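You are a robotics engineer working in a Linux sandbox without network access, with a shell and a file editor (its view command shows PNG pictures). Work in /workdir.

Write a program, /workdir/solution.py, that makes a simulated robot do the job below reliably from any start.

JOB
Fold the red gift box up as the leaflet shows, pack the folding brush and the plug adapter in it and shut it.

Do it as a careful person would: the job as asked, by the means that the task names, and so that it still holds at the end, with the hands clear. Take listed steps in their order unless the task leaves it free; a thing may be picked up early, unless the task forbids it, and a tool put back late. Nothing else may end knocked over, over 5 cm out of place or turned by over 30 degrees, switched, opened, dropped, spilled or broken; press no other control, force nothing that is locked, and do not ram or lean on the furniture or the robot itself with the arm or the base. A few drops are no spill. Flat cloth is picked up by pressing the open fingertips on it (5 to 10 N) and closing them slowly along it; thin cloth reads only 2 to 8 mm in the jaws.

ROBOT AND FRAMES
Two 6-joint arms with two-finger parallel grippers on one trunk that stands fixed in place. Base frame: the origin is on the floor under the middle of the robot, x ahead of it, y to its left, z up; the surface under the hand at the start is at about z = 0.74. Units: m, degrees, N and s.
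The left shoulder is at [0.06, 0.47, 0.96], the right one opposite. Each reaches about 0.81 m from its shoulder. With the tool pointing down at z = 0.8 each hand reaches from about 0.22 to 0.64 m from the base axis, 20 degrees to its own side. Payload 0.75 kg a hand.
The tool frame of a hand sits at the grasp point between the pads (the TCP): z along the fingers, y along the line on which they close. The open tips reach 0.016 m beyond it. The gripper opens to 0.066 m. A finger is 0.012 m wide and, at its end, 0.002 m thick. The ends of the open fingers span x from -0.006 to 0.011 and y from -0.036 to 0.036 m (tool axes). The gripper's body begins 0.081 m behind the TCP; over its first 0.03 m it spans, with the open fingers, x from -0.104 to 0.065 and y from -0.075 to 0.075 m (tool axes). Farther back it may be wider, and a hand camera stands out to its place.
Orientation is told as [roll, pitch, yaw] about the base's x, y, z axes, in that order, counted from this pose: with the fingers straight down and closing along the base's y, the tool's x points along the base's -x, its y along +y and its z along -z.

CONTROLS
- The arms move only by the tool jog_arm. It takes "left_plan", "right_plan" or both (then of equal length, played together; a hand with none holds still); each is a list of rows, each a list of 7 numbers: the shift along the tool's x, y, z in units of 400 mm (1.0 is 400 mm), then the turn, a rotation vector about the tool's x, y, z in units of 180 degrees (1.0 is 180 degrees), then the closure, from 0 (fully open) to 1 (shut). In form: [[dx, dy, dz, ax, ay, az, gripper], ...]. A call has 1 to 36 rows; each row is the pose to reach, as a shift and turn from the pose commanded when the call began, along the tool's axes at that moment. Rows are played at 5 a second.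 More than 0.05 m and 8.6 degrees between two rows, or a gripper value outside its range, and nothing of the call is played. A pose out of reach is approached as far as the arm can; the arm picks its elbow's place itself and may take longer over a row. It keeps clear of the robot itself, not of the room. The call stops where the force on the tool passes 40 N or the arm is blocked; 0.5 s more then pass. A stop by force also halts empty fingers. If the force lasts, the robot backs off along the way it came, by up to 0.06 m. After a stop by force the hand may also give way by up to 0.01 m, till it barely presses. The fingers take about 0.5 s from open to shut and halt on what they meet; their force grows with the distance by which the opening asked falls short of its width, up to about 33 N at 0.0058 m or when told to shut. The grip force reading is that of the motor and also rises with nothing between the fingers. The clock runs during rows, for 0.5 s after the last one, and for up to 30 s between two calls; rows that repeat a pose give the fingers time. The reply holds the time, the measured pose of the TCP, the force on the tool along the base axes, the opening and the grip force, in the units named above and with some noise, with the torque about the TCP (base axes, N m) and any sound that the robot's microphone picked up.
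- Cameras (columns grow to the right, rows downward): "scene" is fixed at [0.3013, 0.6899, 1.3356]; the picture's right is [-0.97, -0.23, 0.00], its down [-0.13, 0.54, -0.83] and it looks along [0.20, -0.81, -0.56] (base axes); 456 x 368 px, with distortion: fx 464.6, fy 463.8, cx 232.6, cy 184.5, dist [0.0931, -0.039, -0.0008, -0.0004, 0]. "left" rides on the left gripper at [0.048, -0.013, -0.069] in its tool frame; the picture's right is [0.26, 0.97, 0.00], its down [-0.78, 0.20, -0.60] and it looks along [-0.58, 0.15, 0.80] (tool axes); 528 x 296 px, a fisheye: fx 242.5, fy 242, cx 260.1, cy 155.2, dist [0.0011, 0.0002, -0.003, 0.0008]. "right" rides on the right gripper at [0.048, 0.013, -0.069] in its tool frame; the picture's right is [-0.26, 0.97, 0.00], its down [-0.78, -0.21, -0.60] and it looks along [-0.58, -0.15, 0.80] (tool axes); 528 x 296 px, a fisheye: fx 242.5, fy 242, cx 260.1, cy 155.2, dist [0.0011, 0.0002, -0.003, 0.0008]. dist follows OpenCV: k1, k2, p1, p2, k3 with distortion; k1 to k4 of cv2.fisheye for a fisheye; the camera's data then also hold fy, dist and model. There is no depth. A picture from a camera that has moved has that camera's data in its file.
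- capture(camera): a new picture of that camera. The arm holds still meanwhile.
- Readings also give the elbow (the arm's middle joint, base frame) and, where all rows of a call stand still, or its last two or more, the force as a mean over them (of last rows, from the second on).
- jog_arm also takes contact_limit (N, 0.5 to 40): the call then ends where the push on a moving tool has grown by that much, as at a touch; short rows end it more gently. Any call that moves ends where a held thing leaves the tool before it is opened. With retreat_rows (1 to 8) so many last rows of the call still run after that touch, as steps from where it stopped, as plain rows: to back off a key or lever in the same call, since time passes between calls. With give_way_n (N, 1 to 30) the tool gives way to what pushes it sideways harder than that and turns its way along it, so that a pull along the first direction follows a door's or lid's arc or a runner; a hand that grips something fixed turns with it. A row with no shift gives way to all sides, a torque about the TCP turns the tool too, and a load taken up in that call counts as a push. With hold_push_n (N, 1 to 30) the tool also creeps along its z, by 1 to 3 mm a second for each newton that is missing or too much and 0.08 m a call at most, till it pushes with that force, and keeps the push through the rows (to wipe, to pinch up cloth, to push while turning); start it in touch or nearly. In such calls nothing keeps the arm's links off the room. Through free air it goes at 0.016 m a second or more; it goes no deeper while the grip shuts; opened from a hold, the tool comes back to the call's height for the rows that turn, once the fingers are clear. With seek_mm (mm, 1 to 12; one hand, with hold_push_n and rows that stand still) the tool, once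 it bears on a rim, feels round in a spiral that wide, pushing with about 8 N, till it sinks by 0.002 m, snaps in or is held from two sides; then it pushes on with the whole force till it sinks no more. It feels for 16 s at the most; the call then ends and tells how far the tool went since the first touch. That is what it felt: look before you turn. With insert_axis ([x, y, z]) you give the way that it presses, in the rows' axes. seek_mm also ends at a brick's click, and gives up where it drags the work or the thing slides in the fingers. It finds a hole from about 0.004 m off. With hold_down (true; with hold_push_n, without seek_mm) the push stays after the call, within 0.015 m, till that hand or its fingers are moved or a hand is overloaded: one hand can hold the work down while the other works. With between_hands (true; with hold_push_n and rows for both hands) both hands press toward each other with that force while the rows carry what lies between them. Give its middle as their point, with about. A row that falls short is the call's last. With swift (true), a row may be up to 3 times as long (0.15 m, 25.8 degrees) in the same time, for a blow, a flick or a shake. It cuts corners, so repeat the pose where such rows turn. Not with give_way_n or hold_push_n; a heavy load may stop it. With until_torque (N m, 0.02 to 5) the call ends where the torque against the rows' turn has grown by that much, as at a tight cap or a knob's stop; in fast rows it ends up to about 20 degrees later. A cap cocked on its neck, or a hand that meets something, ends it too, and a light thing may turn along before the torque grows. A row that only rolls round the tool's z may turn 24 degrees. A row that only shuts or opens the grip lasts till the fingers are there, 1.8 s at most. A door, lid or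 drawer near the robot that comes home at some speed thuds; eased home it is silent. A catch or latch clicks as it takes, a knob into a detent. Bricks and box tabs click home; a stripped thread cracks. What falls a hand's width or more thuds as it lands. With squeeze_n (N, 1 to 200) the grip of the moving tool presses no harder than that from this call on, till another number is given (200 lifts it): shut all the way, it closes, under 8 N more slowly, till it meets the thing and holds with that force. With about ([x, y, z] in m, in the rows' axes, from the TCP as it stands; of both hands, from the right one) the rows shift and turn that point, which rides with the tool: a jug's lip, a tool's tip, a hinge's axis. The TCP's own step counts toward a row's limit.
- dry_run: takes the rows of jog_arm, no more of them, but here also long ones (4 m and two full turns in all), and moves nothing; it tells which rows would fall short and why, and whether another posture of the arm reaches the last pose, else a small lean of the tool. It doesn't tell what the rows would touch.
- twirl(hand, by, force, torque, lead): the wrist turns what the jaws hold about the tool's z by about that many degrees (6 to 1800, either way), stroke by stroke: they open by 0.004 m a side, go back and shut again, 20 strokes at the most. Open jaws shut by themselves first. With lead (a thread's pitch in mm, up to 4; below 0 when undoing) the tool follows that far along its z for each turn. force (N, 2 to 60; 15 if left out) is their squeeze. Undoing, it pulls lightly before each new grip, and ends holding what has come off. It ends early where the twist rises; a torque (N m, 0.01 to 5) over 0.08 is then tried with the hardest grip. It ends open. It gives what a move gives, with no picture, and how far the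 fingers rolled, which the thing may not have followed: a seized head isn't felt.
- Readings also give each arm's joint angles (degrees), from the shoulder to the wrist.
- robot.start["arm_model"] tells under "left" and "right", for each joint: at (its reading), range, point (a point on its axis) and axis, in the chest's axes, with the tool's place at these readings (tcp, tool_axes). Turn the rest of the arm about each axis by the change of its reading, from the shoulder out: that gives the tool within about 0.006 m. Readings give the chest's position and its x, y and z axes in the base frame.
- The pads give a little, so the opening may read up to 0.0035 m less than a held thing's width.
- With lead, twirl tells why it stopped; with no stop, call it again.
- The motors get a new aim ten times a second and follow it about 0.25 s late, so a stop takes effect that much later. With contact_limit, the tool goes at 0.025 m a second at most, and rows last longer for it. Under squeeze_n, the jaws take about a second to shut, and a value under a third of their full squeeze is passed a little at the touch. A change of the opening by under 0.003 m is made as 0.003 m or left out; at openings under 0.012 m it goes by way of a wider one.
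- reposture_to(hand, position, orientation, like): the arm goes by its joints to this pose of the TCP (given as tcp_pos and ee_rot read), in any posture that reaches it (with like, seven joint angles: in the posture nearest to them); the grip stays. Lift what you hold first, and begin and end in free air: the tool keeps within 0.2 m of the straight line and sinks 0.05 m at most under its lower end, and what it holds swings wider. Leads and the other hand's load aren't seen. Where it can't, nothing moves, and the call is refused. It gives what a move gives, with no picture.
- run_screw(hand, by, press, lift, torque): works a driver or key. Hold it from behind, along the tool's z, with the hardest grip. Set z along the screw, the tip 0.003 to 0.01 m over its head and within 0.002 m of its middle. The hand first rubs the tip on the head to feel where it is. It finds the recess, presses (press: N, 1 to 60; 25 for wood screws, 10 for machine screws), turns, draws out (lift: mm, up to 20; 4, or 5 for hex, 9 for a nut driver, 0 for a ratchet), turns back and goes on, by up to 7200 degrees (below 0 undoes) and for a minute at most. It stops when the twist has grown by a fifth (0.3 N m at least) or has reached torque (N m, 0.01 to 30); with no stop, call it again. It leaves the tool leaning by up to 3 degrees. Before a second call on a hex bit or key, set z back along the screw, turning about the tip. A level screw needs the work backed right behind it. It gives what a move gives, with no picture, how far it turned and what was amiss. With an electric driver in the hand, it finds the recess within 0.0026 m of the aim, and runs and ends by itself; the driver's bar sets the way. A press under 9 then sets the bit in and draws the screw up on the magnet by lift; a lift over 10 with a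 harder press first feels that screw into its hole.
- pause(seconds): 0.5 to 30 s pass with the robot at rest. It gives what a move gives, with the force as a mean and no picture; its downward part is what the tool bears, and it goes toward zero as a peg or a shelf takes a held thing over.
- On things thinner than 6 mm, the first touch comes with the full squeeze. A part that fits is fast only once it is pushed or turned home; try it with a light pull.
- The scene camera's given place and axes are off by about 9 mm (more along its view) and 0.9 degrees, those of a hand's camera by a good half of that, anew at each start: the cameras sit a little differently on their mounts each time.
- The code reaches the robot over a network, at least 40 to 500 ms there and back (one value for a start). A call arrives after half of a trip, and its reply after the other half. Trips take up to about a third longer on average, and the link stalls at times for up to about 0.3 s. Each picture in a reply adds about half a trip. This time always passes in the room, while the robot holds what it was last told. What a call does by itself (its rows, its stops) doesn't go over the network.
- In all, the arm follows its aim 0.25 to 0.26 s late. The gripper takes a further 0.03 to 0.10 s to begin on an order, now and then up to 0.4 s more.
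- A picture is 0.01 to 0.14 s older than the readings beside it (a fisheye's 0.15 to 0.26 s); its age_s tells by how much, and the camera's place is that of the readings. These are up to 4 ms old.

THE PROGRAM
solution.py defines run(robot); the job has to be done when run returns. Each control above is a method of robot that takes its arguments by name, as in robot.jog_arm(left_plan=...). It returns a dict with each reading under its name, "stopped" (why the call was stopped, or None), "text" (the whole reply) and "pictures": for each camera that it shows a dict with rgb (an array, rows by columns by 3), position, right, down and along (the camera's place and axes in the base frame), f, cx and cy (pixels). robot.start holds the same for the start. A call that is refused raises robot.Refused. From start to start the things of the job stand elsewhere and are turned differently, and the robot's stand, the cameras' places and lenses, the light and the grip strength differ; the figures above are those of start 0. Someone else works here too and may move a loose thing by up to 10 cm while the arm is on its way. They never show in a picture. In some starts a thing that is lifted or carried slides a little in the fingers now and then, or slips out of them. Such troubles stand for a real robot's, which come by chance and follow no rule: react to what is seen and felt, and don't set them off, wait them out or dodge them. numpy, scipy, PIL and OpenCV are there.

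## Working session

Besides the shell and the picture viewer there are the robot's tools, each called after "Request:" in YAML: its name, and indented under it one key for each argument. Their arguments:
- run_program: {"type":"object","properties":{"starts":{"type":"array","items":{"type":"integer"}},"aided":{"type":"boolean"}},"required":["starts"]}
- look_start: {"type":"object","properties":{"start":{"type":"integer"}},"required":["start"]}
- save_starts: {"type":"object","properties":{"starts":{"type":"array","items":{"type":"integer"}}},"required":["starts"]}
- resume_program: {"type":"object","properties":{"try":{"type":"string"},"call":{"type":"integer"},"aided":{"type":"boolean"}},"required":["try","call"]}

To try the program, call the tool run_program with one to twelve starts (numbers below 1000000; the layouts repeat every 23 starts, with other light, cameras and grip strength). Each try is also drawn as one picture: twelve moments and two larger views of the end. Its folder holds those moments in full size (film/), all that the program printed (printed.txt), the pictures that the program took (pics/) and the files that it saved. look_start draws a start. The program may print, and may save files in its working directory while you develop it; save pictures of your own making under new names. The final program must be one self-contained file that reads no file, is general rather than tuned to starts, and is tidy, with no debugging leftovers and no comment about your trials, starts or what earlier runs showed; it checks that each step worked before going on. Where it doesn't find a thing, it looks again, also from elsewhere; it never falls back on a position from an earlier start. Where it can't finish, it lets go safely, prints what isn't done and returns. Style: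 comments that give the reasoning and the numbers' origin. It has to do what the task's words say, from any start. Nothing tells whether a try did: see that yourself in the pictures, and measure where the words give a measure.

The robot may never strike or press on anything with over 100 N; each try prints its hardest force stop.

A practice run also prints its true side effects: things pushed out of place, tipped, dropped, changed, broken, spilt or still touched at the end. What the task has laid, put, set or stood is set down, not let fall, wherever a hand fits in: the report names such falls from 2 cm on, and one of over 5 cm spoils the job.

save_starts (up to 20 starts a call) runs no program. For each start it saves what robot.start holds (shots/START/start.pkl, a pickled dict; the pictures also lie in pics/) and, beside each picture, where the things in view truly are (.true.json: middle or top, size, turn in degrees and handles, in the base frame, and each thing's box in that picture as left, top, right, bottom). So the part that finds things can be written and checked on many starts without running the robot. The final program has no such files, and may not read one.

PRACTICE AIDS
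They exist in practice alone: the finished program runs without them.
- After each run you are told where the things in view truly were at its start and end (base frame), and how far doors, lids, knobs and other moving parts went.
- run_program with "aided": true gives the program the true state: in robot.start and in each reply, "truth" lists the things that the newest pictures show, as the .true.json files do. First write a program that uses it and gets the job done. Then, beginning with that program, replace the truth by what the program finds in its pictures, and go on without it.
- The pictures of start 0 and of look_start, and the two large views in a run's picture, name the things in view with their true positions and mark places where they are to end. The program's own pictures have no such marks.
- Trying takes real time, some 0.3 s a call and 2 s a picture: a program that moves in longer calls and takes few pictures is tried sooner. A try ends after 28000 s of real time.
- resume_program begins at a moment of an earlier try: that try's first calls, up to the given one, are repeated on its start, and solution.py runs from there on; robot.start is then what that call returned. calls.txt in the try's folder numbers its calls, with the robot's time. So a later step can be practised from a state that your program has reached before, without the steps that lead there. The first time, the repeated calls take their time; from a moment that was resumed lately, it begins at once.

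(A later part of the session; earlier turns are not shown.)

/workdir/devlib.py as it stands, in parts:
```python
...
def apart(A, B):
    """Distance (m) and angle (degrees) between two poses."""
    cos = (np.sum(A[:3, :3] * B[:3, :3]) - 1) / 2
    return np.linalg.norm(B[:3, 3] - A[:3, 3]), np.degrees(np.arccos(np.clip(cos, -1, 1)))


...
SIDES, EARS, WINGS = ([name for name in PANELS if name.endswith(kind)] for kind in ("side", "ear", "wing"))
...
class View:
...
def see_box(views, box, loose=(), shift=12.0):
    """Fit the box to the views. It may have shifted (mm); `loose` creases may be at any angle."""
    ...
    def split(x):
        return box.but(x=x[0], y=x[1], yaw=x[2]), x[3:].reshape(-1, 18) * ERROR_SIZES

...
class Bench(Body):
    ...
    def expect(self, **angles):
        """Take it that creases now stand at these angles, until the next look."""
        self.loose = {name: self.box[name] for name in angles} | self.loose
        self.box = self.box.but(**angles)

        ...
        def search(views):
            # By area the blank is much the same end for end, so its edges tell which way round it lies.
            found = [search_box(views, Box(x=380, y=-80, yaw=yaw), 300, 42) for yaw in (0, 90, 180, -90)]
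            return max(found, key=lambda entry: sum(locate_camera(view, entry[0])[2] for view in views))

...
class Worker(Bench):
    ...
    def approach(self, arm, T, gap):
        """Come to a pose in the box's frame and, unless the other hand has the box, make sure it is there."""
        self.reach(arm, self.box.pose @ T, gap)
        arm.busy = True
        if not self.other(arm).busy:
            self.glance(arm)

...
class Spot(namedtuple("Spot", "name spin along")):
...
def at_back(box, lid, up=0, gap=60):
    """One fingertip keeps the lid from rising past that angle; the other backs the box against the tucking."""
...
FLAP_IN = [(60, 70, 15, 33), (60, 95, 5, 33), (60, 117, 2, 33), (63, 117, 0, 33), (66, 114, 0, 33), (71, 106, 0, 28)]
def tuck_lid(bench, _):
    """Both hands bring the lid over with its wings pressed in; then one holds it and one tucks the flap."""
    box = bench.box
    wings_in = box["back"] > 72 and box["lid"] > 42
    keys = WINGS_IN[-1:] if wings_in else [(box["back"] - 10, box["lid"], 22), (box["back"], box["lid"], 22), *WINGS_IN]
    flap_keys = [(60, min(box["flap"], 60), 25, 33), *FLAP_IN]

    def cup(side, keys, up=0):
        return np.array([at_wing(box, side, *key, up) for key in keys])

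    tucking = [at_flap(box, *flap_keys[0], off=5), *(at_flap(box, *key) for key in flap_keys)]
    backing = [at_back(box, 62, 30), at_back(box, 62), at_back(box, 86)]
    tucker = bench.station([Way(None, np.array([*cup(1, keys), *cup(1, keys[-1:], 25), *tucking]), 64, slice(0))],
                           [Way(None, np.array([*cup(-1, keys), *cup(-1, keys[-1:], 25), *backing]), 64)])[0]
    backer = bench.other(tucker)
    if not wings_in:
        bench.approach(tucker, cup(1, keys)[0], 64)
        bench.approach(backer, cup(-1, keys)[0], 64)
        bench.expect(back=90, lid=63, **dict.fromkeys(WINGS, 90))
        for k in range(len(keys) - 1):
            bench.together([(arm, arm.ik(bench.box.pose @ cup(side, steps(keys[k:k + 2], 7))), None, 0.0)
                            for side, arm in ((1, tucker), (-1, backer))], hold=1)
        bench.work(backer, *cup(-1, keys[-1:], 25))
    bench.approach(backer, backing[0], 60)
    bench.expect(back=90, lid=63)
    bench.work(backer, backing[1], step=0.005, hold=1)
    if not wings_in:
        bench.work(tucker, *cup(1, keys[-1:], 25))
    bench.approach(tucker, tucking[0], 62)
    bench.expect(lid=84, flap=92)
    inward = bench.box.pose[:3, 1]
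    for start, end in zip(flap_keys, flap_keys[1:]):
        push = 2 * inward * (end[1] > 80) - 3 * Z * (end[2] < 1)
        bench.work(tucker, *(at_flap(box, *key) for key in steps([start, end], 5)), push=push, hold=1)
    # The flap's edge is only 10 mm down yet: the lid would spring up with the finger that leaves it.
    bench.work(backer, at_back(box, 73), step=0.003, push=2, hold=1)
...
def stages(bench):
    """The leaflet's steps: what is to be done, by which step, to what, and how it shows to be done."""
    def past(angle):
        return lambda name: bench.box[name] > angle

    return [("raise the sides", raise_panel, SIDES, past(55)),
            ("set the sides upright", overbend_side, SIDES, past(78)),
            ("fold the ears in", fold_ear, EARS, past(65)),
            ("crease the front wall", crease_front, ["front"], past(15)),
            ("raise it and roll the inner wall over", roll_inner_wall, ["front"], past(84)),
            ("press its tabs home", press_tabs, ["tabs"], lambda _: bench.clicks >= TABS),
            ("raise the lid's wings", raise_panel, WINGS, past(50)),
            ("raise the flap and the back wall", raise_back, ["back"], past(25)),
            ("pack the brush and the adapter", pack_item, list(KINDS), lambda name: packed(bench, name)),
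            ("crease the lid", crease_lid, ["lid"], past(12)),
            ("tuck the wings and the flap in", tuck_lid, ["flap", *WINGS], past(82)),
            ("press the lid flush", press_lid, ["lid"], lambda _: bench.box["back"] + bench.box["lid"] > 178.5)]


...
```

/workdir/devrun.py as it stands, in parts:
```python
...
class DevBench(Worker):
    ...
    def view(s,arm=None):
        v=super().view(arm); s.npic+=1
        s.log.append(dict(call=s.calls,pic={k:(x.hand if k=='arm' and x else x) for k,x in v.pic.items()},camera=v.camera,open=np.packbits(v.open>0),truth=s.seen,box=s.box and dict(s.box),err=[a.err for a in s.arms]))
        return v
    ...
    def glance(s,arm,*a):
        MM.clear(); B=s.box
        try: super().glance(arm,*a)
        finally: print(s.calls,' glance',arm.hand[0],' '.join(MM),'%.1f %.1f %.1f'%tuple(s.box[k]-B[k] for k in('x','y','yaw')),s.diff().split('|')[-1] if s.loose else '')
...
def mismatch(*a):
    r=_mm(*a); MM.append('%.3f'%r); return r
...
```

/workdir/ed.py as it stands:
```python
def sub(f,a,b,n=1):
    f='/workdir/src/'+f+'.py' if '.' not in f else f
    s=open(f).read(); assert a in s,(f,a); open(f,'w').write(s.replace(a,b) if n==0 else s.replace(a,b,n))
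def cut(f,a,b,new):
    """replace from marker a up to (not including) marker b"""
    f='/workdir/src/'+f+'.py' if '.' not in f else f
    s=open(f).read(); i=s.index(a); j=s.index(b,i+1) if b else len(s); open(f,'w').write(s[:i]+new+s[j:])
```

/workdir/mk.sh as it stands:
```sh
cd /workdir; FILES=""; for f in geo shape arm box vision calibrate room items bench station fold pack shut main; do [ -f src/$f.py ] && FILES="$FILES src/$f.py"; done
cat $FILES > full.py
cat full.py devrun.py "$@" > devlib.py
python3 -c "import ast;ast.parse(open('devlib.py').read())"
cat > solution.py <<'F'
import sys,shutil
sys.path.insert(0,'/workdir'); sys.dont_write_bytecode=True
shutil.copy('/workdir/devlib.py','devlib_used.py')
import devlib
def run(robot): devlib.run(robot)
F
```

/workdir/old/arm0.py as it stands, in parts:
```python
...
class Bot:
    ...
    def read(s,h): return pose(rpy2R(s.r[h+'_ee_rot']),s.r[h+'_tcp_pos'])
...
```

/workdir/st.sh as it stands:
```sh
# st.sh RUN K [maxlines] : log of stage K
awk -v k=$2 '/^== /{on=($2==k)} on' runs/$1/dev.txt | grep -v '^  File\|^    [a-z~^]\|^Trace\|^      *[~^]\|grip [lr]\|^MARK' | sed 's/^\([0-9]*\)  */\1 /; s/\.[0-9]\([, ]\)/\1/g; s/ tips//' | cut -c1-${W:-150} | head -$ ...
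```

```bash
cd /workdir; cat src/bench.py
```

```text
# --------------------------------------------------------------- the bench

class Bench(Body):
    """The robot, with what it knows of the box and the room."""

    def __init__(self, robot):
        super().__init__(robot)
        self.box = None
        self.loose = {}           # creases that were bent since the last look, with their angles before
        self.items = {}           # poses by name of those seen on the table
        self.boxed = {}           # the same, in the box's frame, of those that lie in it
        self.fallen = set()       # the names of those that have slipped out of the fingers
        self.laid = set()         # and of those that the fingers have set down in the box
        self.edge = -1.0          # y of the table's right edge
        # Until the table has been surveyed, anything on its far half may be 0.1 m high.
        self.standing = standing_points(0.1 * (CELLS[..., 0] > 0.55))

    def other(self, arm):
        return self.arms[1 - self.arms.index(arm)]

    def lying(self):
        return [item for item in ITEMS if item.name in self.items]

    def scenery(self, *without):
        """Points on what lies and stands around the box."""
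        return np.vstack([self.standing] + [item_points(item, self.items[item.name])
                                            for item in self.lying() if item not in without])

    def things(self, arm):
        """Points on all that this arm must not hit."""
        other = self.other(arm)
        card = [apply(self.box.pose, self.box.points())] if self.box else []
        return np.vstack(card + [self.scenery()] + other.parts(other.q, other.gap))

    def route(self, arm, goal, gap, least=8):
        """A way that passes things by that much (mm): straight out, across by the joints, straight in."""
        things = self.things(arm)

        def exits(T, gap):
            for back, up in ((0, 0), (0, 50), (50, 0), (50, 50), (0, 110), (90, 0), (60, 110), (0, 170)):
                end = move(0, 0, up) @ T @ move(0, 0, -back)
                q = arm.ik(polyline([T, end], 0.015, 5))
                if arm.slack(q[1:]) > -2:
                    room = arm.clearance(q, gap, things)
                    if room.min() > min(room[0], least) - 1.5:
                        yield back + up, end, q[-1]

        ways = product(exits(arm.goal, arm.gap), list(exits(goal, gap)), (0, 70, 150, 160, 240, 320))
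        best = least, None
        for (out, start, q0), (back, _, q1), rise in sorted(ways, key=lambda w: w[0][0] + w[1][0] + w[2]):
            middle = (q0 + q1) / 2
            if rise > 150:        # a stretched arm gets higher only by swinging up from the shoulder
                middle[1] -= rise / 1000
            else:
                middle = arm.ik(move(0, 0, rise) @ arm.fk(middle))
            q = np.vstack([np.linspace(q0, middle, 14), np.linspace(middle, q1, 14)])
            if not arm.slack(q) > -2:
                continue
            lowest = 1000 * (apply(arm.fk(q), hand_points(gap))[..., 2].min() - TABLE)
            room = min(arm.clearance(q, max(gap, arm.gap), things).min(), lowest + 10)
            if room > best[0]:
                best = room, ([start] if out else [], [middle, q1] if rise else [q1], [goal] if back else [])
            if room > 25:
                break
        return best[1]

    def reach(self, arm, goal, gap=None):
        """Bring the hand to a true pose, clear of everything; without a gap, its grip stays."""
        width = arm.gap if gap is None else gap
        way = self.route(arm, goal, width)
        if not way and self.send_away(self.other(arm)):
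            way = self.route(arm, goal, width)
        if not (way := way or self.route(arm, goal, width, least=3)):
            raise Trouble(f"the {arm.hand} arm has no free way")
        out, across, back = way
        if out:
            self.go(arm, *out)
        self.swing(arm, *across, gap=gap)
        self.sync(arm, arm.aim)
        if back:
            self.go(arm, *back, hold=1)

    # ---- looking

    def view(self, arm=None):
        pic = self.picture(arm)
        camera = arm.camera(pic["q"]) if arm else camera_pose(pic)
        return View(pic, camera, STAND_PARTS + [part for arm in self.arms for part in arm.parts(arm.q, arm.gap)])

    def aim_camera(self, arm, target, distance=340, slope=40, veer=0):
        """Put the hand's camera that far (mm) from the target, looking down on it from its own side."""
        gap = 66 if arm.empty else arm.gap
        changes = sorted(product((0, 50, 100, 160), (0, -12, 12, -24, 24), (0, -20, 20, -40, 40)),
                         key=lambda c: c[0] / 3 + abs(c[1]) + abs(c[2]) * 0.7)
        for last_resort in (False, True):
            things = self.things(arm)
            for farther, steeper, aside in changes:
                # The clear part of the picture lies about 21 degrees off the fingers' axis.
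                T = (pose(p=target) @ turn(2, arm.heading(target) + veer + aside) @ turn(1, -slope - steeper)
                     @ move(0, 0, distance + farther) @ turn(1, 21) @ DOWN @ move(-48, 0, 69))
                q = arm.ik(T)[None]
                if arm.slack(q) > 5 and arm.clearance(q, gap, things)[0] > 40:
                    if apart(T, arm.goal)[0] > 0.03 or apart(T, arm.goal)[1] > 8 or gap > arm.gap + 5:
                        self.reach(arm, T, None if arm.load else gap)
                    return
            if last_resort or not self.send_away(self.other(arm)):
                raise Trouble(f"the {arm.hand} hand has no place to look from")

    def overview(self, veer=0):
        """Both hands stand back and look at the box."""
        points = apply(self.box.pose, self.box.points())
        target = (points.min(0) + points.max(0)) / 2
        for arm in sorted(self.arms, key=lambda arm: np.linalg.norm(arm.goal[:3, 3] - target)):
            self.aim_camera(arm, target, veer=veer * np.sign(arm.shoulder[1]))
        return [self.view(arm) for arm in self.arms]

    def park(self, arm):
        """Out of the other arm's way."""
        side = np.sign(arm.shoulder[1])
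        self.reach(arm, move(350, 380 * side, 1020) @ turn(2, -30 * side) @ DOWN)

    def send_away(self, arm):
        """Park an arm unless it is at work, and tell whether it was. The other one stays put meanwhile."""
        other = self.other(arm)
        if arm.busy:
            return False
        busy, other.busy = other.busy, True
        try:
            self.park(arm)
        finally:
            other.busy = busy
        return True

    def expect(self, **angles):
        """Take it that creases now stand at these angles, until the next look."""
        self.loose = {name: self.box[name] for name in angles} | self.loose
        self.box = self.box.but(**angles)

    def look(self):
        """See where the box is and how its loose creases stand; if that fails, from other sides too."""
        for veer in (0, -30, 25):
            views = self.overview(veer)
            box = see_box(views, self.box, self.loose)
            # If that fits badly, the box may have been moved, or the creases may have stayed as they were.
            for guess in [self.box] + [self.box.but(**self.loose)] * bool(self.loose):
                if mismatch(views, box) > 0.015:
                    again = see_box(views, search_box(views, guess, 140, 48)[0], [name for name in PANELS if self.box[name]])
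                    box = min(box, again, key=lambda box: mismatch(views, box))
            if mismatch(views, box) < 0.04:
                # Red on red, the double wall's inside is hardly seen; but the tabs leave it no choice.
                self.box, self.loose = box.but(rim=82, inner=98) if box.locked else box, {}
                return
        raise Trouble("the box does not look as it should")

    def glance(self, arm):
        """A last look from just over the work: it takes out what is left of this arm's errors."""
        views = [self.view(arm)]
        box = see_box(views, self.box, self.loose, shift=3.5)
        if mismatch(views, box) > 0.1 or apart(box.pose, self.box.pose)[0] > 0.014:
            raise Trouble("the box is not where it was")
        self.box = box

    def find_blank(self, veer):
        """Search the scene picture and, if that isn't enough, the hands' pictures from more and more places."""
        def search(views):
            # By area the blank is much the same end for end, so its edges tell which way round it lies.
            found = [search_box(views, Box(x=380, y=-80, yaw=yaw), 300, 42) for yaw in (0, 90, 180, -90)]
            return max(found, key=lambda entry: sum(locate_camera(view, entry[0])[2] for view in views))

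        views = [self.view()]
        for y in (None, 0, -200, 200):
            if y is not None:
                for arm in self.arms:
                    self.aim_camera(arm, mm(380, y, 740), distance=400)
                views += [self.view(arm) for arm in self.arms] + [self.view()]
            box, share = search(views)
            if share > 0.35:
                self.box = box
                self.box, share = search(views + self.overview(veer))
                if share > 0.45:
                    return
        raise Trouble("the flat box was not found")

    def calibrate(self):
        """Find the blank and the arms' errors; anew if the blank was moved meanwhile."""
        for arm in self.arms:
            self.sync(arm, arm.q)
        for attempt, veer in enumerate((0, -30, 25, 0)):
            self.find_blank(veer)
            sights, views = {arm: [] for arm in self.arms}, []

            def note(view):
                sight = sight_of(view, self.box)
                views.append(view)
                if sight:
                    sights[view.pic["arm"]].append(sight)
                    self.box, good = fit_errors(sights, self.box)
                    return good

            for view in self.overview():
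                note(view)
            for arm in self.arms:
                self.park(self.other(arm))
                pic = views[self.arms.index(arm)].pic
                for q in telling_postures(arm, pic, self.box, self.things(arm), 10, attempt):
                    if self.route(arm, arm.fk(q), 66):
                        self.reach(arm, arm.fk(q), 66)
                        note(self.view(arm))
            last = self.overview()
            good = [note(view) for view in last][-1]
            for view in views:
                view.camera = view.pic["arm"].camera(view.pic["q"])
            before, after = (see_box(pair, self.box) for pair in (views[:2], last))
            shift, angle = apart(before.pose, after.pose)
            if good and min(good) >= 9 and shift < 0.003 and angle < 1:
                return views
        raise Trouble("the arms could not be calibrated")

    def sweep(self, x):
        """Pictures of a strip across the table, x mm ahead."""
        views = []
        for arm in self.arms:
            side = np.sign(arm.shoulder[1])
            for y in (-190, -40, 110, 260):
                self.aim_camera(arm, mm(x, side * y, 740), distance=310, slope=35)
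                views.append(self.view(arm))
        return views

    def note_item(self, item, views, allowed=True):
        """Search the table as far as the hands get. Gives the item as it lies, or None."""
        x, y, _ = np.moveaxis(CELLS, -1, 0)
        allowed = allowed & (x > 0.15) & (x < 0.73) & (y > self.edge) & (y < 0.5) & (distance_map(self.standing) > 12)
        kinds = KINDS[item.name][:None if item.name in self.fallen else 1]
        T, score, item = max(((*find_item(kind, views, allowed), kind) for kind in kinds), key=lambda entry: entry[1])
        if score > item.least:
            self.items[item.name] = T
            return item

    def survey(self, views):
        """Learn where the table ends and what is on it."""
        views = views[-2:] + self.sweep(580)
        self.edge = table_edge(views, self.box)
        self.standing = standing_points(neighbour_heights(views))
        for item in ITEMS:
            self.note_item(item, views)
```

```bash
cd /workdir; cat src/vision.py; cat devrun.py | head -120
```

```text
# ------------------------------------------------------------ seeing the box
# The box is found by laying its model on the red in the pictures: first by area, which
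# works from far off, then edge by edge, which is good to a fraction of a pixel.

def edge_table():
    """All panels' borders in 5 mm pieces: panel number, start, middle, direction, and whether red."""
    rows = []
    for number, panel in enumerate(PANELS.values()):
        starts, ways = border(panel.corners, 5)
        rows.append((np.full(len(starts), number), starts / 1000, (starts + np.roll(starts, -1, 0)) / 2000, ways))
    number, starts, middles, ways = map(np.concatenate, zip(*rows))
    # Edges cut across the flutes show the brown core, so only the face beside them is red.
    return number, starts, middles, np.c_[ways, 0 * number], np.abs(ways[:, 1]) < 0.5


EDGE_PANEL, EDGE_START, EDGE_MIDDLE, EDGE_WAY, EDGE_RED = edge_table()
EDGE_CUTS = np.flatnonzero(np.diff(EDGE_PANEL)) + 1


class View:
    """A picture, the camera's true pose, and which pixels are surely card or surely not."""

    def __init__(self, pic, camera, robot_parts=()):
        self.pic, self.camera = pic, camera
        self.rgb = cv2.GaussianBlur(pic["rgb"].astype(np.float32), (0, 0), 0.7)
        self.size = np.array(self.rgb.shape[1::-1])
        self.red = self.rgb[..., 0] - self.rgb[..., 1:].max(2)
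        self.open = 1.0 - cv2.dilate(self.hull(robot_parts), np.ones((15, 15)))
        if pic["model"] == "fisheye":         # its picture ends in a circle
            rows, columns = np.indices(self.open.shape)
            self.open[np.hypot(columns - pic["cx"], rows - pic["cy"]) > 1.05 * pic["f"]] = 0
        # Card has 0.5 to 0.6 of this share, lit or in shadow; wood and a warmly lit mat stay under 0.27.
        share = self.red / (self.rgb[..., 0] + 25)
        light = self.rgb[..., 1:].mean(2)
        clear = (share < 0.23) & (light > 0.25 * np.percentile(light, 92))
        self.vote = (self.open * (1.0 * (share > 0.33) - clear)).astype(np.float32)

    def fill(self, polygons, zoom=1):
        mask = np.zeros(self.size[::-1] * zoom, np.uint8)
        for polygon in polygons:
            corners = ((np.clip(polygon, -900, 1500) + 0.5) * zoom - 0.5) * 16
            cv2.fillPoly(mask, [corners.round().astype(np.int32)], 1, shift=4)
        return mask

    def hull(self, bodies):
        """The pixels that convex bodies cover, each given by points of the room."""
        bodies = [apply(inv(self.camera), points) for points in bodies]
        return self.fill([cv2.convexHull(project(self.pic, p[p[:, 2] > 0.01]).astype(np.float32))[:, 0]
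                          for p in bodies if (p[:, 2] > 0.01).any()])

    def pixels(self, points):
        """Where points of the room appear, and whether that is within the picture and not behind the robot."""
        points = apply(inv(self.camera), points)
        uv = project(self.pic, points)
        within = (points[..., 2] > 0.01) & (uv > 2).all(-1) & (uv < self.size - 3).all(-1)
        column, row = np.moveaxis(np.clip(uv, 0, self.size - 1).astype(int), -1, 0)
        return uv, within & (self.open[row, column] > 0)

    def at(self, image, points):
        """An image's values at a table of points of the room; NaN where they aren't seen."""
        uv, seen = self.pixels(points)
        return np.where(seen, sample(image, uv), np.nan)


def panel_frames(box, camera):
    return inv(camera) @ box.pose @ np.array(list(box.frames().values()))


def on_panels(frames, number, points):
    return (frames[number, :3, :3] @ points[..., None])[..., 0] + frames[number, :3, 3]


def edge_height(frames, depth):
    """Height in the flat card of the red edge: depth 0 is the face toward the camera, 1 the other."""
    inner_face_seen = inv(frames)[EDGE_PANEL, 2, 3] > 0
    return np.where(inner_face_seen, 1 - depth * EDGE_RED, depth * EDGE_RED) * CARD / 1000


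def silhouette(view, frames, depths=(0,), zoom=1):
    polygons = []
    for depth in depths:
        points = on_panels(frames, EDGE_PANEL, np.c_[EDGE_START, edge_height(frames, depth)])
        polygons += [uv for uv, z in zip(np.split(project(view.pic, points), EDGE_CUTS),
                                         np.split(points[:, 2], EDGE_CUTS)) if z.max() > 0]
    return view.fill(polygons, zoom)


def outline(view, frames):
    """The model's edge points that lie on its outline: panel number, flat place, pixel, outward normal."""
    mask = silhouette(view, frames, (0, 0.5, 1), zoom=3)
    keep = np.r_[np.ones_like(EDGE_RED), EDGE_RED]
    number, way = np.r_[EDGE_PANEL, EDGE_PANEL][keep], np.r_[EDGE_WAY, EDGE_WAY][keep]
    flat = np.vstack([np.c_[EDGE_MIDDLE, edge_height(frames, depth)] for depth in (0, 1)])[keep]
    points = on_panels(frames, number, flat)
    uv = project(view.pic, points)
    along = project(view.pic, on_panels(frames, number, flat + way / 1000)) - uv
    normal = unit(along[:, ::-1] * (1, -1) + 1e-9)
    free = [sample(mask, (uv[:, None] + k * normal[:, None] * [[0.6], [3], [5]] + 0.5) * 3 - 0.5).max(1) == 0
            for k in (1, -1)]
    ok = (free[0] != free[1]) & (points[:, 2] > 0.01) & (uv > 4).all(1) & (uv < view.size - 5).all(1)
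    return number[ok], flat[ok], uv[ok], (normal * np.where(free[0], 1, -1)[:, None])[ok]


def match(view, frames, reach):
    """For each outline point the nearest step from card to background, up to `reach` pixels away."""
    number, flat, uv, normal = outline(view, frames)
    if not len(uv):
        return number, flat, uv, normal
    steps = np.arange(-reach - 3, reach + 3.1, 0.5)
    line = uv[:, None] + normal[:, None] * steps[:, None]
    red, vote, offsets = sample(view.red, line), sample(view.vote, line), steps[6:-6]
    drop = (red[:, 4:-8] - red[:, 8:-4]) * (vote[:, :-12] > 0.5) * (vote[:, 12:] < -0.5)
    best = np.clip(np.argmax(drop * (1 - 0.4 * np.abs(offsets) / reach), 1), 1, len(offsets) - 2)
    a, b, c = (drop[np.arange(len(uv)), best + k] for k in (-1, 0, 1))
    offset = offsets[best] + np.clip(0.25 * (a - c) / (a - 2 * b + c - 1e-9), -0.25, 0.25)
    ok = (b > 8) & (a > 0) & (c > 0) & (b >= a) & (b >= c)
    return number[ok], flat[ok], (uv + normal * offset[:, None])[ok], normal[ok]


def climb(score, x, count, sizes):
    """Compass search in the first `count` numbers of x."""
    best = score(x)
    for size in sizes:
        for _ in range(8):
            before = best
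            for step in np.vstack([np.eye(len(x))[:count], -np.eye(len(x))[:count]]) * size:
                value = score(x + step)
                if value > best:
                    best, x = value, x + step
            if best == before:
                break
    return x


def fit_area(views, state, x, count, scans=()):
    """Fit by area. state(x) gives the panels' frames in each view; x is in standard deviations."""
    areas = [max(silhouette(view, frames).sum(), 2000) for view, frames in zip(views, state(x))]

    def score(x):
        covered = [cv2.sumElems(view.vote * silhouette(view, frames))[0] for view, frames in zip(views, state(x))]
        return np.mean(np.divide(covered, areas)) - 0.001 * np.abs(x).sum()

    x = climb(score, x, count, (2, 1))
    for i, values in scans:
        x = max([x] + [np.where(np.arange(len(x)) == i, value, x) for value in values], key=score)
    return climb(score, x, count, (1, 0.5, 0.25))


def fit_edges(views, state, x, reaches=(10, 5, 3, 2)):
    """Fit by edges. Gives x, its information matrix, and how many points of the outline were met."""
    for reach in reaches:
        found = [match(view, frames, reach) for view, frames in zip(views, state(x))]

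        def misses(x):
            return np.concatenate([((project(view.pic, on_panels(frames, number, flat)) - uv) * normal).sum(1)
                                   for view, frames, (number, flat, uv, normal) in zip(views, state(x), found)] + [x])

        fit = least_squares(misses, x, loss="cauchy", f_scale=max(reach / 4, 0.7), max_nfev=6)
        x = fit.x
    return x, fit.jac.T @ fit.jac, int((np.abs(fit.fun[:-len(x)]) < 1.5).sum())


def mismatch(views, box):
    """Card missing well inside the model's outline, or seen just outside it, as a share of its area."""
    wrong = area = 0
    for view in views:
        mask = silhouette(view, panel_frames(box, view.camera), (0, 1))
        inner, outer, around = (op(mask, np.ones((n, n))) for op, n in ((cv2.erode, 5), (cv2.dilate, 5), (cv2.dilate, 41)))
        if box["back"]:           # from then on the items may hide the floor
            inner &= 1 - view.hull([apply(box.pose, lattice((-86, -56, 3), (86, 64, 28), 20))])
        wrong += np.sum(inner * (view.vote < 0)) + np.sum((around - outer) * (view.vote > 0))
        area += np.sum(mask * view.open)
    return wrong / area if area > 1500 else 1.0


def see_box(views, box, loose=(), shift=12.0):
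    """Fit the box to the views. It may have shifted (mm); `loose` creases may be at any angle."""
    spread = {"x": shift, "y": shift, "yaw": shift / 3, **dict.fromkeys(loose, 12.0)}
    count = len(spread)
    # A crease that was never bent is flat; the others may have crept by a few degrees.
    spread.update({name: 2.0 for name in PANELS if box[name] and name not in spread})

    def model(x):
        values = {name: box[name] + spread[name] * value for name, value in zip(spread, x)}
        return box.but(**{name: min(max(value, -45), 115) if name in PANELS else value for name, value in values.items()})

    def state(x):
        return [panel_frames(model(x), view.camera) for view in views]

    scans = [(3 + i, (np.arange(-15, 111, 15) - box[name]) / spread[name]) for i, name in enumerate(loose)]
    return model(fit_edges(views, state, fit_area(views, state, np.zeros(len(spread)), count, scans))[0])


def locate_camera(view, box):
    """The camera's pose in the box's frame, its information matrix, and how many points of the outline were met."""
    spread = np.array([0.03, 0.03, 0.03, 0.01, 0.01, 0.01])

    def state(x):
        return [panel_frames(box, view.camera @ twist(x * spread))]

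    x, information, met = fit_edges([view], state, fit_area([view], state, np.zeros(6), 6), (20, 10, 5, 3, 2))
    return inv(box.pose) @ view.camera @ twist(x * spread), information / np.outer(spread, spread), met


def search_box(views, box, distance, angle):
    """The place within that distance (mm) and angle at which most of the model lies on red, and that share."""
    points = np.random.default_rng(0).permutation(box.points())
    votes = [cv2.blur(view.vote, (5, 5)) for view in views]

    def best_near(x, y, yaw, ticks, count):
        x, y = np.add(list(product(ticks, ticks)), (x, y)).T
        placed = apply(box.but(x=x, y=y, yaw=yaw).pose, points[:count])
        shares = np.clip(np.nansum([view.at(v, placed) for view, v in zip(views, votes)], 0), -1, 1).mean(1)
        return shares.max(), x[shares.argmax()], y[shares.argmax()], yaw

    coarse = [best_near(box["x"], box["y"], box["yaw"] + yaw, np.arange(-distance, distance + 1, 20), 250)
              for yaw in range(-angle, angle + 1, 12)]
    share, x, y, yaw = max(best_near(x, y, yaw + more, np.arange(-24, 25, 6), 2000)
                           for _, x, y, yaw in sorted(coarse)[-6:] for more in (-4, 0, 4))
    return box.but(x=x, y=y, yaw=wrap(yaw)), share

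# ======================= dev wrapper
import pickle,os,sys,traceback,time
np.set_printoptions(linewidth=200,suppress=True,precision=1)
NAMES={'lid':'lid','lid flap':'flap','back wall':'back','left lid wing':'left_wing','right lid wing':'right_wing','left front ear':'left_front_ear','right front ear':'right_front_ear','left back ear':'left_back_ear','right back ear':'right_back_ear','left side':'left_side','right side':'right_side','front wall':'front','wall top':'rim','inner wall':'inner'}
SHORT={n:(''.join(w[0] for w in n.split('_')).upper() if '_' in n else n) for n in PANELS}
PIV={'lid':(0,123.8),'flap':(0,246.6),'back':(0,66.5),'left_wing':(-87,185.5),'right_wing':(87,185.5),'left_front_ear':(-120.7,-63.2),'right_front_ear':(120.7,-63.2),'left_back_ear':(-120.7,63.2),'right_back_ear':(120.7,63.2),'left_side':(-91.5,0),'right_side':(91.5,0),'front':(0,-66.5),'rim':(0,-123.5),'inner':(0,-130.5)}
def truth_box(things,old=None,guess=None):
    T={t['name'].replace('red gift box ',''):t for t in things}
    B=Box(old or {}); parts={NAMES[k]:t for k,t in T.items() if k in NAMES}
    for n,t in parts.items(): B[n]=t['now']
    t=T.get('red gift box')
    if t: B.update(x=t['centre'][0]*1000,y=t['centre'][1]*1000,yaw=t['yaw'])
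    if 'inside' in T: B['yaw']=T['inside']['yaw']
    ref=guess or old
    if ref and abs(wrap(B['yaw']-ref['yaw']))>135: B['yaw']=wrap(B['yaw']+180)
    def known(n): return n=='base' or (n in parts and known(PANELS[n][0]))
    use=[n for n in parts if known(PANELS[n][0])]
    if use:
        x0=np.array([B['x'],B['y'],B['yaw']],float)
        def res(x):
            b=B.but(x=x[0],y=x[1],yaw=x[2]); fr=b.frames(); F=b.pose
            return np.r_[np.concatenate([(apply(F@fr[n],mm(*PIV[n],1.5))-parts[n]['pivot'])[:2]*1000 for n in use]),(x-x0)*([1,1,1] if t else [.001,.001,.01])]
        x=least_squares(res,x0,max_nfev=5).x; B.update(x=x[0],y=x[1],yaw=x[2])
    B.seen=set(parts); B.lift=(t['centre'][2]-.7415,t.get('tilt')) if t else None
    return B
def brief(B,skip=True):
    return '(%.0f %.0f %.1f) '%(B['x'],B['y'],B['yaw'])+' '.join('%s%s%.0f'%(SHORT[n],'=' if n in getattr(B,'seen',PANELS) else '~',B[n]) for n in PANELS if n!='base' and abs(B[n])>1.5 and not(skip and n in SIDES+EARS+['front'] and abs(B[n]-88)<4.6) and not(skip and n in('rim','inner') and abs(B['inner']-99)<5 and abs(B['rim']-82)<5))+(' UP%.0f,%s'%(B.lift[0]*1000,B.lift[1]) if getattr(B,'lift',None) and (B.lift[0]>.0015 or (B.lift[1] or 0)>1) else '')
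class DevBench(Worker):
    def __init__(s,robot):
        s.calls=0; s.log=[]; s.seen=robot.start.get('truth',[]); s._tb=None; s._old=None; s.npic=0; s.wall=0
        super().__init__(robot)
    def call(s,control,**k):
        t=time.time(); r=super().call(control,**k); s.calls+=1; s.wall+=time.time()-t
        if 'truth' in r: s.seen=r['truth']; s._old=s._tb or s._old; s._tb=None
        for l in r['text'].split('\n'):
            if any(w in l for w in('heard','stopped','short')) and 'truth' not in l: print('   ',s.calls,'NOTE',l[:200])
        return r
    def view(s,arm=None):
        v=super().view(arm); s.npic+=1
        s.log.append(dict(call=s.calls,pic={k:(x.hand if k=='arm' and x else x) for k,x in v.pic.items()},camera=v.camera,open=np.packbits(v.open>0),truth=s.seen,box=s.box and dict(s.box),err=[a.err for a in s.arms]))
        return v
    @property
    def true(s):
        if s._tb is None: s._tb=truth_box(s.seen,s._old,s.box)
        return s._tb
    def tell(s,a,tag=''):
        if not s.seen: print(s.calls,tag,a.hand[0],'gap %.1f'%a.gap); return
        F=inv(s.box.pose); T=F@a.now; D=F@a.goal
        P=apply(inv(s.true.pose)@a.now,np.array([[3,k*a.gap/2,16] for k in(1,-1)])/1000)*1000
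        f=lambda v,n=0:','.join('%.*f'%(n,x) for x in v)
        print(s.calls,tag,a.hand[0],'off',f((T[:3,3]-D[:3,3])*1000),'tips',f(P[0],1),f(P[1],1),'F',f(F[:3,:3]@a.force),'gap %.1f'%a.gap,brief(s.true))
    def mark(s,name):
        rb,lg=s.robot,s.log; s.robot=None; s.log=[]
        pickle.dump(s,open('ck_%s_%d.pkl'%(name,s.calls),'wb')); s.robot,s.log=rb,lg; print('MARK',name,s.calls,'pics',s.npic,'wall %.0f cpu %.0f sim %.0f'%(s.wall,time.process_time(),s.reply['time_s']))
    def diff(s):
        if not s.seen: return brief(s.box)
        B,T=s.box,s.true
        return brief(B)+' | err %.0f %.0f %.1f '%(B['x']-T['x'],B['y']-T['y'],wrap(B['yaw']-T['yaw']))+' '.join('%s%+.0f'%(SHORT[n],B[n]-T[n]) for n in T.seen if abs(B[n]-T[n])>(3.5 if n not in ('rim','inner') else 8))+(' UP%.0f,%s'%(T.lift[0]*1000,T.lift[1]) if T.lift and (T.lift[0]>.0015 or (T.lift[1] or 0)>1) else '')
    verbose=False
    def together(s,tracks,hold=0,**o):
        try: super().together(tracks,hold,**o)
        finally:
            if s.verbose:
                for t in tracks:
                    if t[0].busy: s.tell(t[0],'    ')
    def look(s):
        MM.clear()
        try: super().look()
        finally: print(s.calls,'look',' '.join(MM),s.diff())
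    def glance(s,arm,*a):
        MM.clear(); B=s.box
        try: super().glance(arm,*a)
        finally: print(s.calls,' glance',arm.hand[0],' '.join(MM),'%.1f %.1f %.1f'%tuple(s.box[k]-B[k] for k in('x','y','yaw')),s.diff().split('|')[-1] if s.loose else '')
    def station(s,*a):
        r=super().station(*a); print(s.calls,'station',r[0].hand[0].upper(),r[1] if len(str(r[1]))<40 else ''); return r
    def shift_box(s,goal,sc):
        super().shift_box(goal,sc); print(s.calls,' shifted',s.diff())
    def grip(s,arm,*a,**k):
        g=super().grip(arm,*a,**k); s.tell(arm,'  grip'); return g
    def anchor(s,*a):
        B=s.box; super().anchor(*a); print(s.calls,'  anchor %.1f %.1f'%(s.box['x']-B['x'],s.box['y']-B['y']),s.diff().split('|')[-1])
MM=[]; _mm=mismatch
def mismatch(*a):
    r=_mm(*a); MM.append('%.3f'%r); return r
_fi=find_item
def find_item(*a):
    r=_fi(*a); print('   find',a[0].name[:4],'%.2f'%r[1],r[0][:2,3]*1000); return r
def chain(b,resumed,upto=99):
    if not resumed: b.survey(b.calibrate()); print(b.diff(),'edge %.3f'%b.edge); b.stage=0; b.mark('s0')
    for k,(what,step,names,done) in enumerate(stages(b)):
        if b.stage<=k<upto:
            print('==',k,what); b.persist(step,names,done); b.stage=k+1; b.mark('s%d'%(k+1))
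def run(robot):
    sys.stdout=open('dev.txt','w',buffering=1)
    if robot.start['time_s']>0.5: b=pickle.load(open('/workdir/resume.pkl','rb')); b.robot=robot; b.loose=dict(b.loose); b.boxed=getattr(b,"boxed",None) or dict(getattr(b,"packed",{})); b.fallen=getattr(b,"fallen",set()); b.laid=getattr(b,"laid",set(b.boxed))
    else: b=DevBench(robot)
    try: body(b,robot.start['time_s']>0.5)
    except Exception: traceback.print_exc(file=sys.stdout)
    finally: pickle.dump(b.log,open('log.pkl','wb'))
```

```bash
cd /workdir; cat > tk.py <<'E'
import glob,re
for d in sorted(sum([glob.glob('runs/%s_start*'%p) for p in ('089','094','099','106','107','108','109','11[0-9]')],[])):
    try: L=open(d+'/dev.txt').read().split('\n')
    except: continue
    try: i=[k for k,l in enumerate(L) if l.startswith('== 10')][0]
    except: continue
    S=[]
    for l in L[i+1:]:
        if l.startswith('== '): break
        S.append(l)
    st=[k for k,l in enumerate(S) if 'station' in l]
    if not st: continue
    T=S[st[0]:]
    P=[tuple(map(float,m.groups())) for l in T if ' off ' in l and (m:=re.search(r'\((-?\d+) (-?\d+) (-?[\d.]+)\)',l))]
    fl=[int(m[1]) for l in T if ' off ' in l and (m:=re.search(r'flap=(\d+)',l))]
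    k=[k for k,l in enumerate(T) if ' r off ' in l]
    lk=[l for l in T if ' look ' in l]
    wing=P[min(17,len(P)-1)]
    print(d[5:],'wings moved %3.0f %3.0f %4.1f'%tuple(a-b for a,b in zip(wing,P[0])),'| rest %3.0f %3.0f %4.1f'%tuple(a-b for a,b in zip(P[-1],wing)),'flap',max(fl),'|',re.sub(r'.*\) ','',lk[0])[:90] if lk else '')
E
python tk.py
```

```text
089_start11 wings moved   0   0 -0.8 | rest   2   2  2.1 flap 115 | back=88 lid=86 flap=92 RW=90 LW=90 | err 2 -1 -0.1 
089_start4 wings moved  11  -1 -1.3 | rest  -5   3  2.8 flap 114 | back=88 lid=88 flap=92 RW=90 LW=90 | err -5 -0 0.2 
089_start5 wings moved   4   1 -0.8 | rest  -1   1  1.7 flap 112 | back=89 lid=88 flap=92 RW=90 LW=90 | err 2 0 -0.2 
089_start6 wings moved  -1   0 -0.5 | rest   1   1  2.3 flap 104 | back=91 lid=85 flap=92 RW=90 LW=90 | err 4 0 -0.0 RFE-6
089_start7 wings moved  -1   0 -0.2 | rest   1   0  2.1 flap 107 | back=90 lid=85 flap=94 RW=90 LW=90 | err -0 -6 -0.6 RFE-4
089_start9 wings moved  13  -3 -2.3 | rest  -7   3  2.6 flap 113 | back=87 lid=87 flap=92 RW=90 LW=90 | err -1 -1 -0.3 RBE-4
094_start13 wings moved   2   0  0.6 | rest  -1   2  2.0 flap 110 | back=90 lid=86 flap=92 RW=90 LW=90 | err -1 -4 -0.6 
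094_start14 wings moved   6   0  0.0 | rest  -4   3  2.6 flap 110 | back=87 lid=86 flap=95 RW=90 LW=90 | err 5 4 0.0 
094_start15 wings moved  15  -3  0.5 | rest  -9   2  2.3 flap 113 | back=88 lid=85 flap=96 RW=90 LW=90 | err 7 1 0.5 RFE-4
094_start17 wings moved   8  -1 -1.2 | rest  -6   2  3.8 flap 112 | back=87 lid=87 flap=95 RW=90 LW=90 | err 5 -0 -0.2 RFE-4
094_start18 wings moved   7  -1 -1.1 | rest  -4   3  2.8 flap 106 | back=88 lid=87 flap=92 RW=90 LW=90 | err -1 -1 -0.1 RFE-4
099_start0 wings moved   9  -6 -1.7 | rest -11   2  4.3 flap 101 | back=88 lid=87 flap=92 RW=90 LW=90 | err 2 1 0.0 
099_start19 wings moved   7  -1 -1.7 | rest  -3   3  2.1 flap 109 | back=88 lid=87 flap=92 RW=90 LW=90 | err -1 -1 -0.1 RBE-4
099_start20 wings moved  12  -3 -1.6 | rest -10   1  3.1 flap 109 | back=90 lid=85 flap=94 RW=90 LW=90 | err -2 -3 -0.1 
099_start21 wings moved   7  -2 -1.0 | rest  -4   2  2.4 flap 112 | back=89 lid=86 flap=93 RW=90 LW=90 | err 2 -4 -0.4 RFE-6
099_start22 wings moved  11  -6 -1.1 | rest -12   4  3.7 flap 104 | back=88 lid=85 flap=95 RW=90 LW=90 | err 3 7 1.2 LFE-4
106_start1 wings moved  -1  -1 -0.6 | rest  -1   2  1.7 flap 106 | back=89 lid=86 flap=93 RW=90 LW=90 | err 1 -1 -0.2 
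106_start2 wings moved   9  -3  1.6 | rest  -9   2  4.3 flap 104 | back=89 lid=85 flap=96 RW=90 LW=90 | err -4 -2 -0.4 RFE-4 flap+4
106_start26 wings moved  11   1 -2.7 | rest  -5   3  2.9 flap 115 | back=88 lid=87 flap=94 RW=90 LW=90 | err -2 3 0.6 RFE-4
106_start33 wings moved   5   1  0.5 | rest  -3   3  2.3 flap 111 | back=89 lid=87 flap=92 RW=90 LW=90 | err 5 0 -0.2 RFE-5
106_start39 wings moved  -2  -1 -0.1 | rest   0   1  2.1 flap 109 | back=89 lid=86 flap=94 RW=90 LW=90 | err -3 -1 -0.2 
106_start8 wings moved   3  -1 -0.4 | rest  -1   2  1.6 flap 109 | back=88 lid=87 flap=92 RW=90 LW=90 | err 2 -2 -0.3 RBE-4
107_start23 wings moved   6  -5  1.4 | rest  -8   2  5.0 flap 97 | back=88 lid=87 flap=92 RW=90 LW=90 | err 1 3 0.1 LBE-4 RFE-4 LFE-4
107_start27 wings moved   0  -2 -0.8 | rest   0   2  1.8 flap 109 | back=90 lid=86 flap=94 RW=90 LW=90 | err -5 -0 0.2 RBE-4 RFE-4
107_start28 wings moved   8  -1 -0.3 | rest  -5   3  2.7 flap 110 | back=89 lid=86 flap=92 RW=90 LW=90 | err 1 2 0.1 RFE-4 RBE-4
107_start29 wings moved  12  -3 -4.0 | rest  -7   1  4.0 flap 113 | back=87 lid=86 flap=95 RW=90 LW=90 | err 3 1 0.3 
107_start30 wings moved  -1   1 -0.1 | rest   3   0  1.3 flap 112 | back=89 lid=86 flap=93 RW=90 LW=90 | err -1 -7 -0.6 
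107_start32 wings moved   7  -3  1.1 | rest  -1   2  4.0 flap 97 | back=85 lid=73 flap=94 RW=90 LBE=83 LW=90 | err -3 -2 -0.2 LBE-6
107_start34 wings moved   4   1 -0.2 | rest  -1   4  2.7 flap 111 | back=87 lid=87 flap=94 RW=90 LW=90 | err 2 1 -0.0 RFE-4 RBE-4
107_start35 wings moved  11  -2  0.6 | rest  -8   5  4.2 flap 106 | back=88 lid=86 flap=92 RW=90 LW=90 | err -7 3 -0.1 RFE-4 RBE-4
107_start36 wings moved  -1   1 -0.1 | rest   0   1  2.5 flap 113 | back=87 lid=88 flap=92 RW=90 LW=90 | err 1 -2 -0.5 RFE-4
107_start37 wings moved   4   1 -0.4 | rest  -2   2  2.2 flap 111 | back=89 lid=85 flap=93 RW=90 LW=90 | err 6 1 -0.2 RFE-4 RBE-4
```

```bash
cd /workdir; python - <<'E'
from ed import *
sub('bench','''    def glance(self, arm):
        """A last look from just over the work: it takes out what is left of this arm's errors."""
        views = [self.view(arm)]
        box = see_box(views, self.box, self.loose, shift=3.5)
        if mismatch(views, box) > 0.1 or apart(box.pose, self.box.pose)[0] > 0.014:''','''    def glance(self, arm, shift=3.5):
        """A last look from just over the work: it takes out what is left of this arm's errors (about `shift` mm)."""
        views = [self.view(arm)]
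        box = see_box(views, self.box, self.loose, shift)
        if mismatch(views, box) > 0.1 or 1000 * apart(box.pose, self.box.pose)[0] > 4 * shift:''')
sub('shut','''    flap_keys = [(60, min(box["flap"], 60), 25, 33), *FLAP_IN]
''','''    # If the flap's edge has landed on the front wall, the lid is already lower than the keys begin.
    low = np.clip(box["back"] + box["lid"] - 90, 60, 70)
    flap_keys = [(max(lid, low), *rest) for lid, *rest in [(low, min(box["flap"], 60), 25, 33), *FLAP_IN]]
''')
sub('shut','backing = [at_back(box, 62, 30), at_back(box, 62), at_back(box, 86)]','backing = [at_back(box, low + 2, 30), at_back(box, low + 2), at_back(box, 86)]')
sub('shut','''    bench.approach(backer, backing[0], 60)
    bench.expect(back=90, lid=63)
''','''    bench.approach(backer, backing[0], 60)
    bench.expect(back=90, lid=low + 3)
    if not wings_in:
        bench.glance(backer, shift=7)     # the lid has drawn the box along by up to 15 mm
''')
sub('main','''tuck_lid, ["flap", *WINGS], past(82)),''','''tuck_lid, ["flap", "lid", *WINGS], past(80)),''')
E
sed -i 's/def glance(s,arm,\*a):/def glance(s,arm,*a,**k):/; s/try: super().glance(arm,\*a)$/try: super().glance(arm,*a,**k)/' devrun.py; cat exp.py; sh mk.sh exp.py; cp runs/107_start32/ck_s10_733.pkl resume.pkl
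```

```text
def body(b,resumed):
    b.verbose=True; chain(b,resumed,12)
```

Request:
resume_program:
  try: "107_start32"
  call: 733
  aided: true

```text
start 32: the program ran to its end; ended at 1618 s after 83 calls; force stops 0; side effects: none; picture: runs/108_start32/film.png
truly, at the start (base frame, m): red gift box middle [0.32, -0.137, 0.741], turned -17.0 degrees; folding brush middle [0.612, 0.048, 0.75], turned 28.0 degrees; red gift box inside top [0.321, -0.135, 0.743], turned -17.0 degrees; plug adapter middle [0.554, -0.162, 0.751], turned 149.0 degrees; red gift box right front ear middle [0.408, -0.261, 0.741], turned to -0.0 degrees (shut 90.0, open 0.0); red gift box wall top middle [0.283, -0.259, 0.741], turned to -0.0 degrees (shut 90.0, open 0.0); red gift box inner wall middle [0.274, -0.289, 0.741], turned to -0.0 degrees (shut 90.0, open 0.0); red gift box right side middle [0.435, -0.172, 0.741], turned to -0.0 degrees (shut 90.0, open 0.0); red gift box front wall middle [0.292, -0.228, 0.741], turned to -0.0 degrees (shut 90.0, open 0.0); lamp lens middle [0.437, 0.685, 0.753], turned -90.0 degrees; medium roller middle [0.509, 0.684, 0.771], turned -90.0 degrees; heat dial middle [0.437, 0.746, 0.748], turned -50.0 degrees; small roller middle [0.509, 0.746, 0.771], turned -90.0 degrees; air baffle middle [0.47, 0.585, 0.752], turned -90.0 degrees; small roller middle [0.437, 0.809, 0.771], turned -90.0 degrees; red gift box right back ear middle [0.462, -0.084, 0.741], turned to 0.0 degrees (shut 90.0, open 0.0)
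truly, at the end (base frame, m): red gift box right back ear middle [0.332, 0.123, 0.77], turned to 89.5 degrees (shut 90.0, open 0.0); red gift box left lid wing middle [0.366, -0.034, 0.777], turned to 88.2 degrees (shut 90.0, open 0.0); red gift box right lid wing middle [0.394, 0.139, 0.777], turned to 88.2 degrees (shut 90.0, open 0.0); red gift box left side middle [0.37, -0.039, 0.77], turned to 89.8 degrees (shut 90.0, open 0.0); red gift box left back ear middle [0.312, 0.0, 0.77], turned to 89.5 degrees (shut 90.0, open 0.0); red gift box lid middle [0.377, 0.053, 0.798], turned to 92.9 degrees (shut 90.0, open 0.0); red gift box right side middle [0.399, 0.142, 0.77], turned to 89.5 degrees (shut 90.0, open 0.0); red gift box back wall middle [0.318, 0.062, 0.77], turned to 87.8 degrees (shut 90.0, open 0.0); red gift box wall top middle [0.447, 0.041, 0.799], turned to 81.2 degrees (shut 90.0, open 0.0); red gift box inner wall middle [0.443, 0.042, 0.771], turned to 98.0 degrees (shut 90.0, open 0.0); short finger middle [0.465, 0.245, 0.76], turned -90.0 degrees; red gift box front wall middle [0.45, 0.041, 0.77], turned to 89.6 degrees (shut 90.0, open 0.0); long finger middle [0.465, 0.295, 0.766], turned -90.0 degrees; long finger middle [0.515, 0.245, 0.766], turned -90.0 degrees; short finger middle [0.515, 0.295, 0.76], turned -90.0 degrees; long finger middle [0.565, 0.245, 0.766], turned -90.0 degrees
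truly, parts that move: red gift box right front ear turns from 90 (shut) to 0 (open) degrees: -0 at the start, -19 to 150.2 on the way, 89.6 at the end; red gift box wall top turns from 90 (shut) to 0 (open) degrees: -0 at the start, -0.2 to 98.5 on the way, 81.2 at the end; red gift box inner wall turns from 90 (shut) to 0 (open) degrees: -0 at the start, -0 to 108.7 on the way, 98 at the end; red gift box right side turns from 90 (shut) to 0 (open) degrees: -0 at the start, -0 to 145 on the way, 89.5 at the end; red gift box front wall turns from 90 (shut) to 0 (open) degrees: -0 at the start, -0.9 to 90.6 on the way, 89.6 at the end; red gift box right back ear turns from 90 (shut) to 0 (open) degrees: 0 at the start, -19.3 to 149.3 on the way, 89.5 at the end; red gift box left side turns from 90 (shut) to 0 (open) degrees: -0 at the start, -0 to 151 on the way, 89.8 at the end; red gift box left front ear turns from 90 (shut) to 0 (open) degrees: -0 at the start, -37.1 to 149 on the way, 89.6 at the end
```

```bash
cd /workdir; ls runs | tail -3; W=150 sh st.sh 108_start32 10 70 | tail -27
```

```text
107_start36
107_start37
108_start32
774 r off 0,-1,0 -52,-42,120 -89,-23,73 F -5,4,3 gap 62 (386 50 79.2) back~81 lid=58 flap=55 RW=95 LW=92
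775 l off 2,-2,1 88,-31,72 46,-51,113 F 2,6,2 gap 62 (386 50 79.2) back~81 lid=61 flap=55 RW=88 LW=88
775 r off 0,-2,2 -52,-49,114 -94,-28,72 F -4,5,2 gap 62 (386 50 79.2) back~81 lid=61 flap=55 RW=88 LW=88
776 l off -0,-2,1 103,-42,95 44,-50,113 F 4,8,1 gap 62 (385 50 79.0) back~81 lid=61 flap=55 RW=88 LW=88
776 r off -0,-2,1 -52,-50,113 -111,-40,95 F -8,5,1 gap 62 (385 50 79.0) back~81 lid=61 flap=55 RW=88 LW=88
777 r off 0,-1,3 -51,-59,138 -111,-50,119 F -4,4,-1 gap 62 (385 50 79.0) back~81 lid=61 flap=55 RW=88 LW=88
778 r off -0,-0,-0 -52,-59,184 -111,-49,166 F -0,-1,-3 gap 62 (385 50 78.9) back~81 lid=61 flap=55 RW=88 LW=88
779 r off 1,-0,1 -67,138,143 -67,93,181 F 7,1,-2 gap 59 (385 50 78.9) back~81 lid=61 flap=55 RW=88 LW=88
781 r off 0,-0,-0 -38,84,77 -38,38,116 F -6,0,2 gap 59 (385 50 78.9) back=90 lid=61 flap=55 RW=88 LW=88
782 glance r 0.044 -0 2 0  err -3 -1 -0 
783 r off 0,1,0 -36,71,48 -36,26,86 F -6,1,3 gap 59 (385 50 78.9) back=90 lid=61 flap=55 RW=88 LW=88
784 l off -0,-0,-0 104,-50,116 46,-58,134 F 3,9,-0 gap 61 (385 50 79.0) back=90 lid=60 flap=55 RW=88 LW=88
785 l off 0,-0,1 105,-50,167 46,-59,185 F -1,-1,-2 gap 61 (385 50 79.0) back=90 lid=60 flap=55 RW=88 LW=88
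786 l off 1,1,-0 18,-11,189 18,-68,166 F -1,-4,-2 gap 61 (386 50 78.9) back=90 lid=60 flap=55 RW=88 LW=88
788 l off -0,-1,0 17,-12,139 16,-69,116 F -0,-0,2 gap 61 (386 50 79.2) back=90 lid=59 flap=55 RW=88 LW=88
789 l off -0,-1,2 17,-5,125 17,-64,105 F -3,-10,-1 gap 62 (386 50 79.2) back=90 lid=60 flap=66 RW=88 LW=88
790 l off 1,0,2 18,8,106 17,-52,96 F -2,-9,-2 gap 62 (385 51 79.9) back=90 lid=60 flap=91 RW=88 LW=88
791 l off 2,-2,2 19,17,95 16,-45,92 F -2,-9,-1 gap 62 (384 52 80.9) back=90 lid=60 flap=105 RW=88 LW=88
792 l off 2,-2,2 19,16,89 16,-45,86 F 4,3,6 gap 62 (384 52 80.9) back=89 lid=64 flap=106 RW=88 LW=88
793 l off 2,0,-1 19,15,86 16,-46,77 F 3,3,3 gap 62 (384 52 80.9) back=89 lid=68 flap=106 RW=88 LW=88
794 l off 1,3,-1 19,12,82 16,-49,71 F 5,6,4 gap 62 (384 51 80.8) back=90 lid=71 flap=104 RW=88 LW=88
795 r off 0,3,-0 -35,72,44 -37,22,76 F -2,1,-2 gap 59 (384 51 80.8) back=90 lid=72 flap=104 RW=88 LW=88
796 l off -1,0,0 17,-0,118 14,-61,108 F -0,0,-4 gap 61 (384 51 80.7) back=90 lid=72 flap=100 RW=88 LW=88
797 l off -0,0,0 35,-6,153 33,-67,144 F -1,-1,-4 gap 61 (384 51 80.7) back=90 lid=72 flap=100 RW=88 LW=88
798 r off 2,2,0 -33,72,36 -35,20,65 F -5,2,5 gap 60 (384 52 80.9) back=88 lid=87 flap=92 RW=88 LW=88
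799 r off 2,-1,3 -32,92,84 -34,39,112 F 2,-1,-2 gap 59 (384 51 80.9) back=88 lid=87 flap=92 RW=88 LW=88
805 look 0.001 0.001 0.001 (382 50 80.5) back=88 lid=87 flap=92 RW=90 LW=89 | err -2 -2 -0 
```

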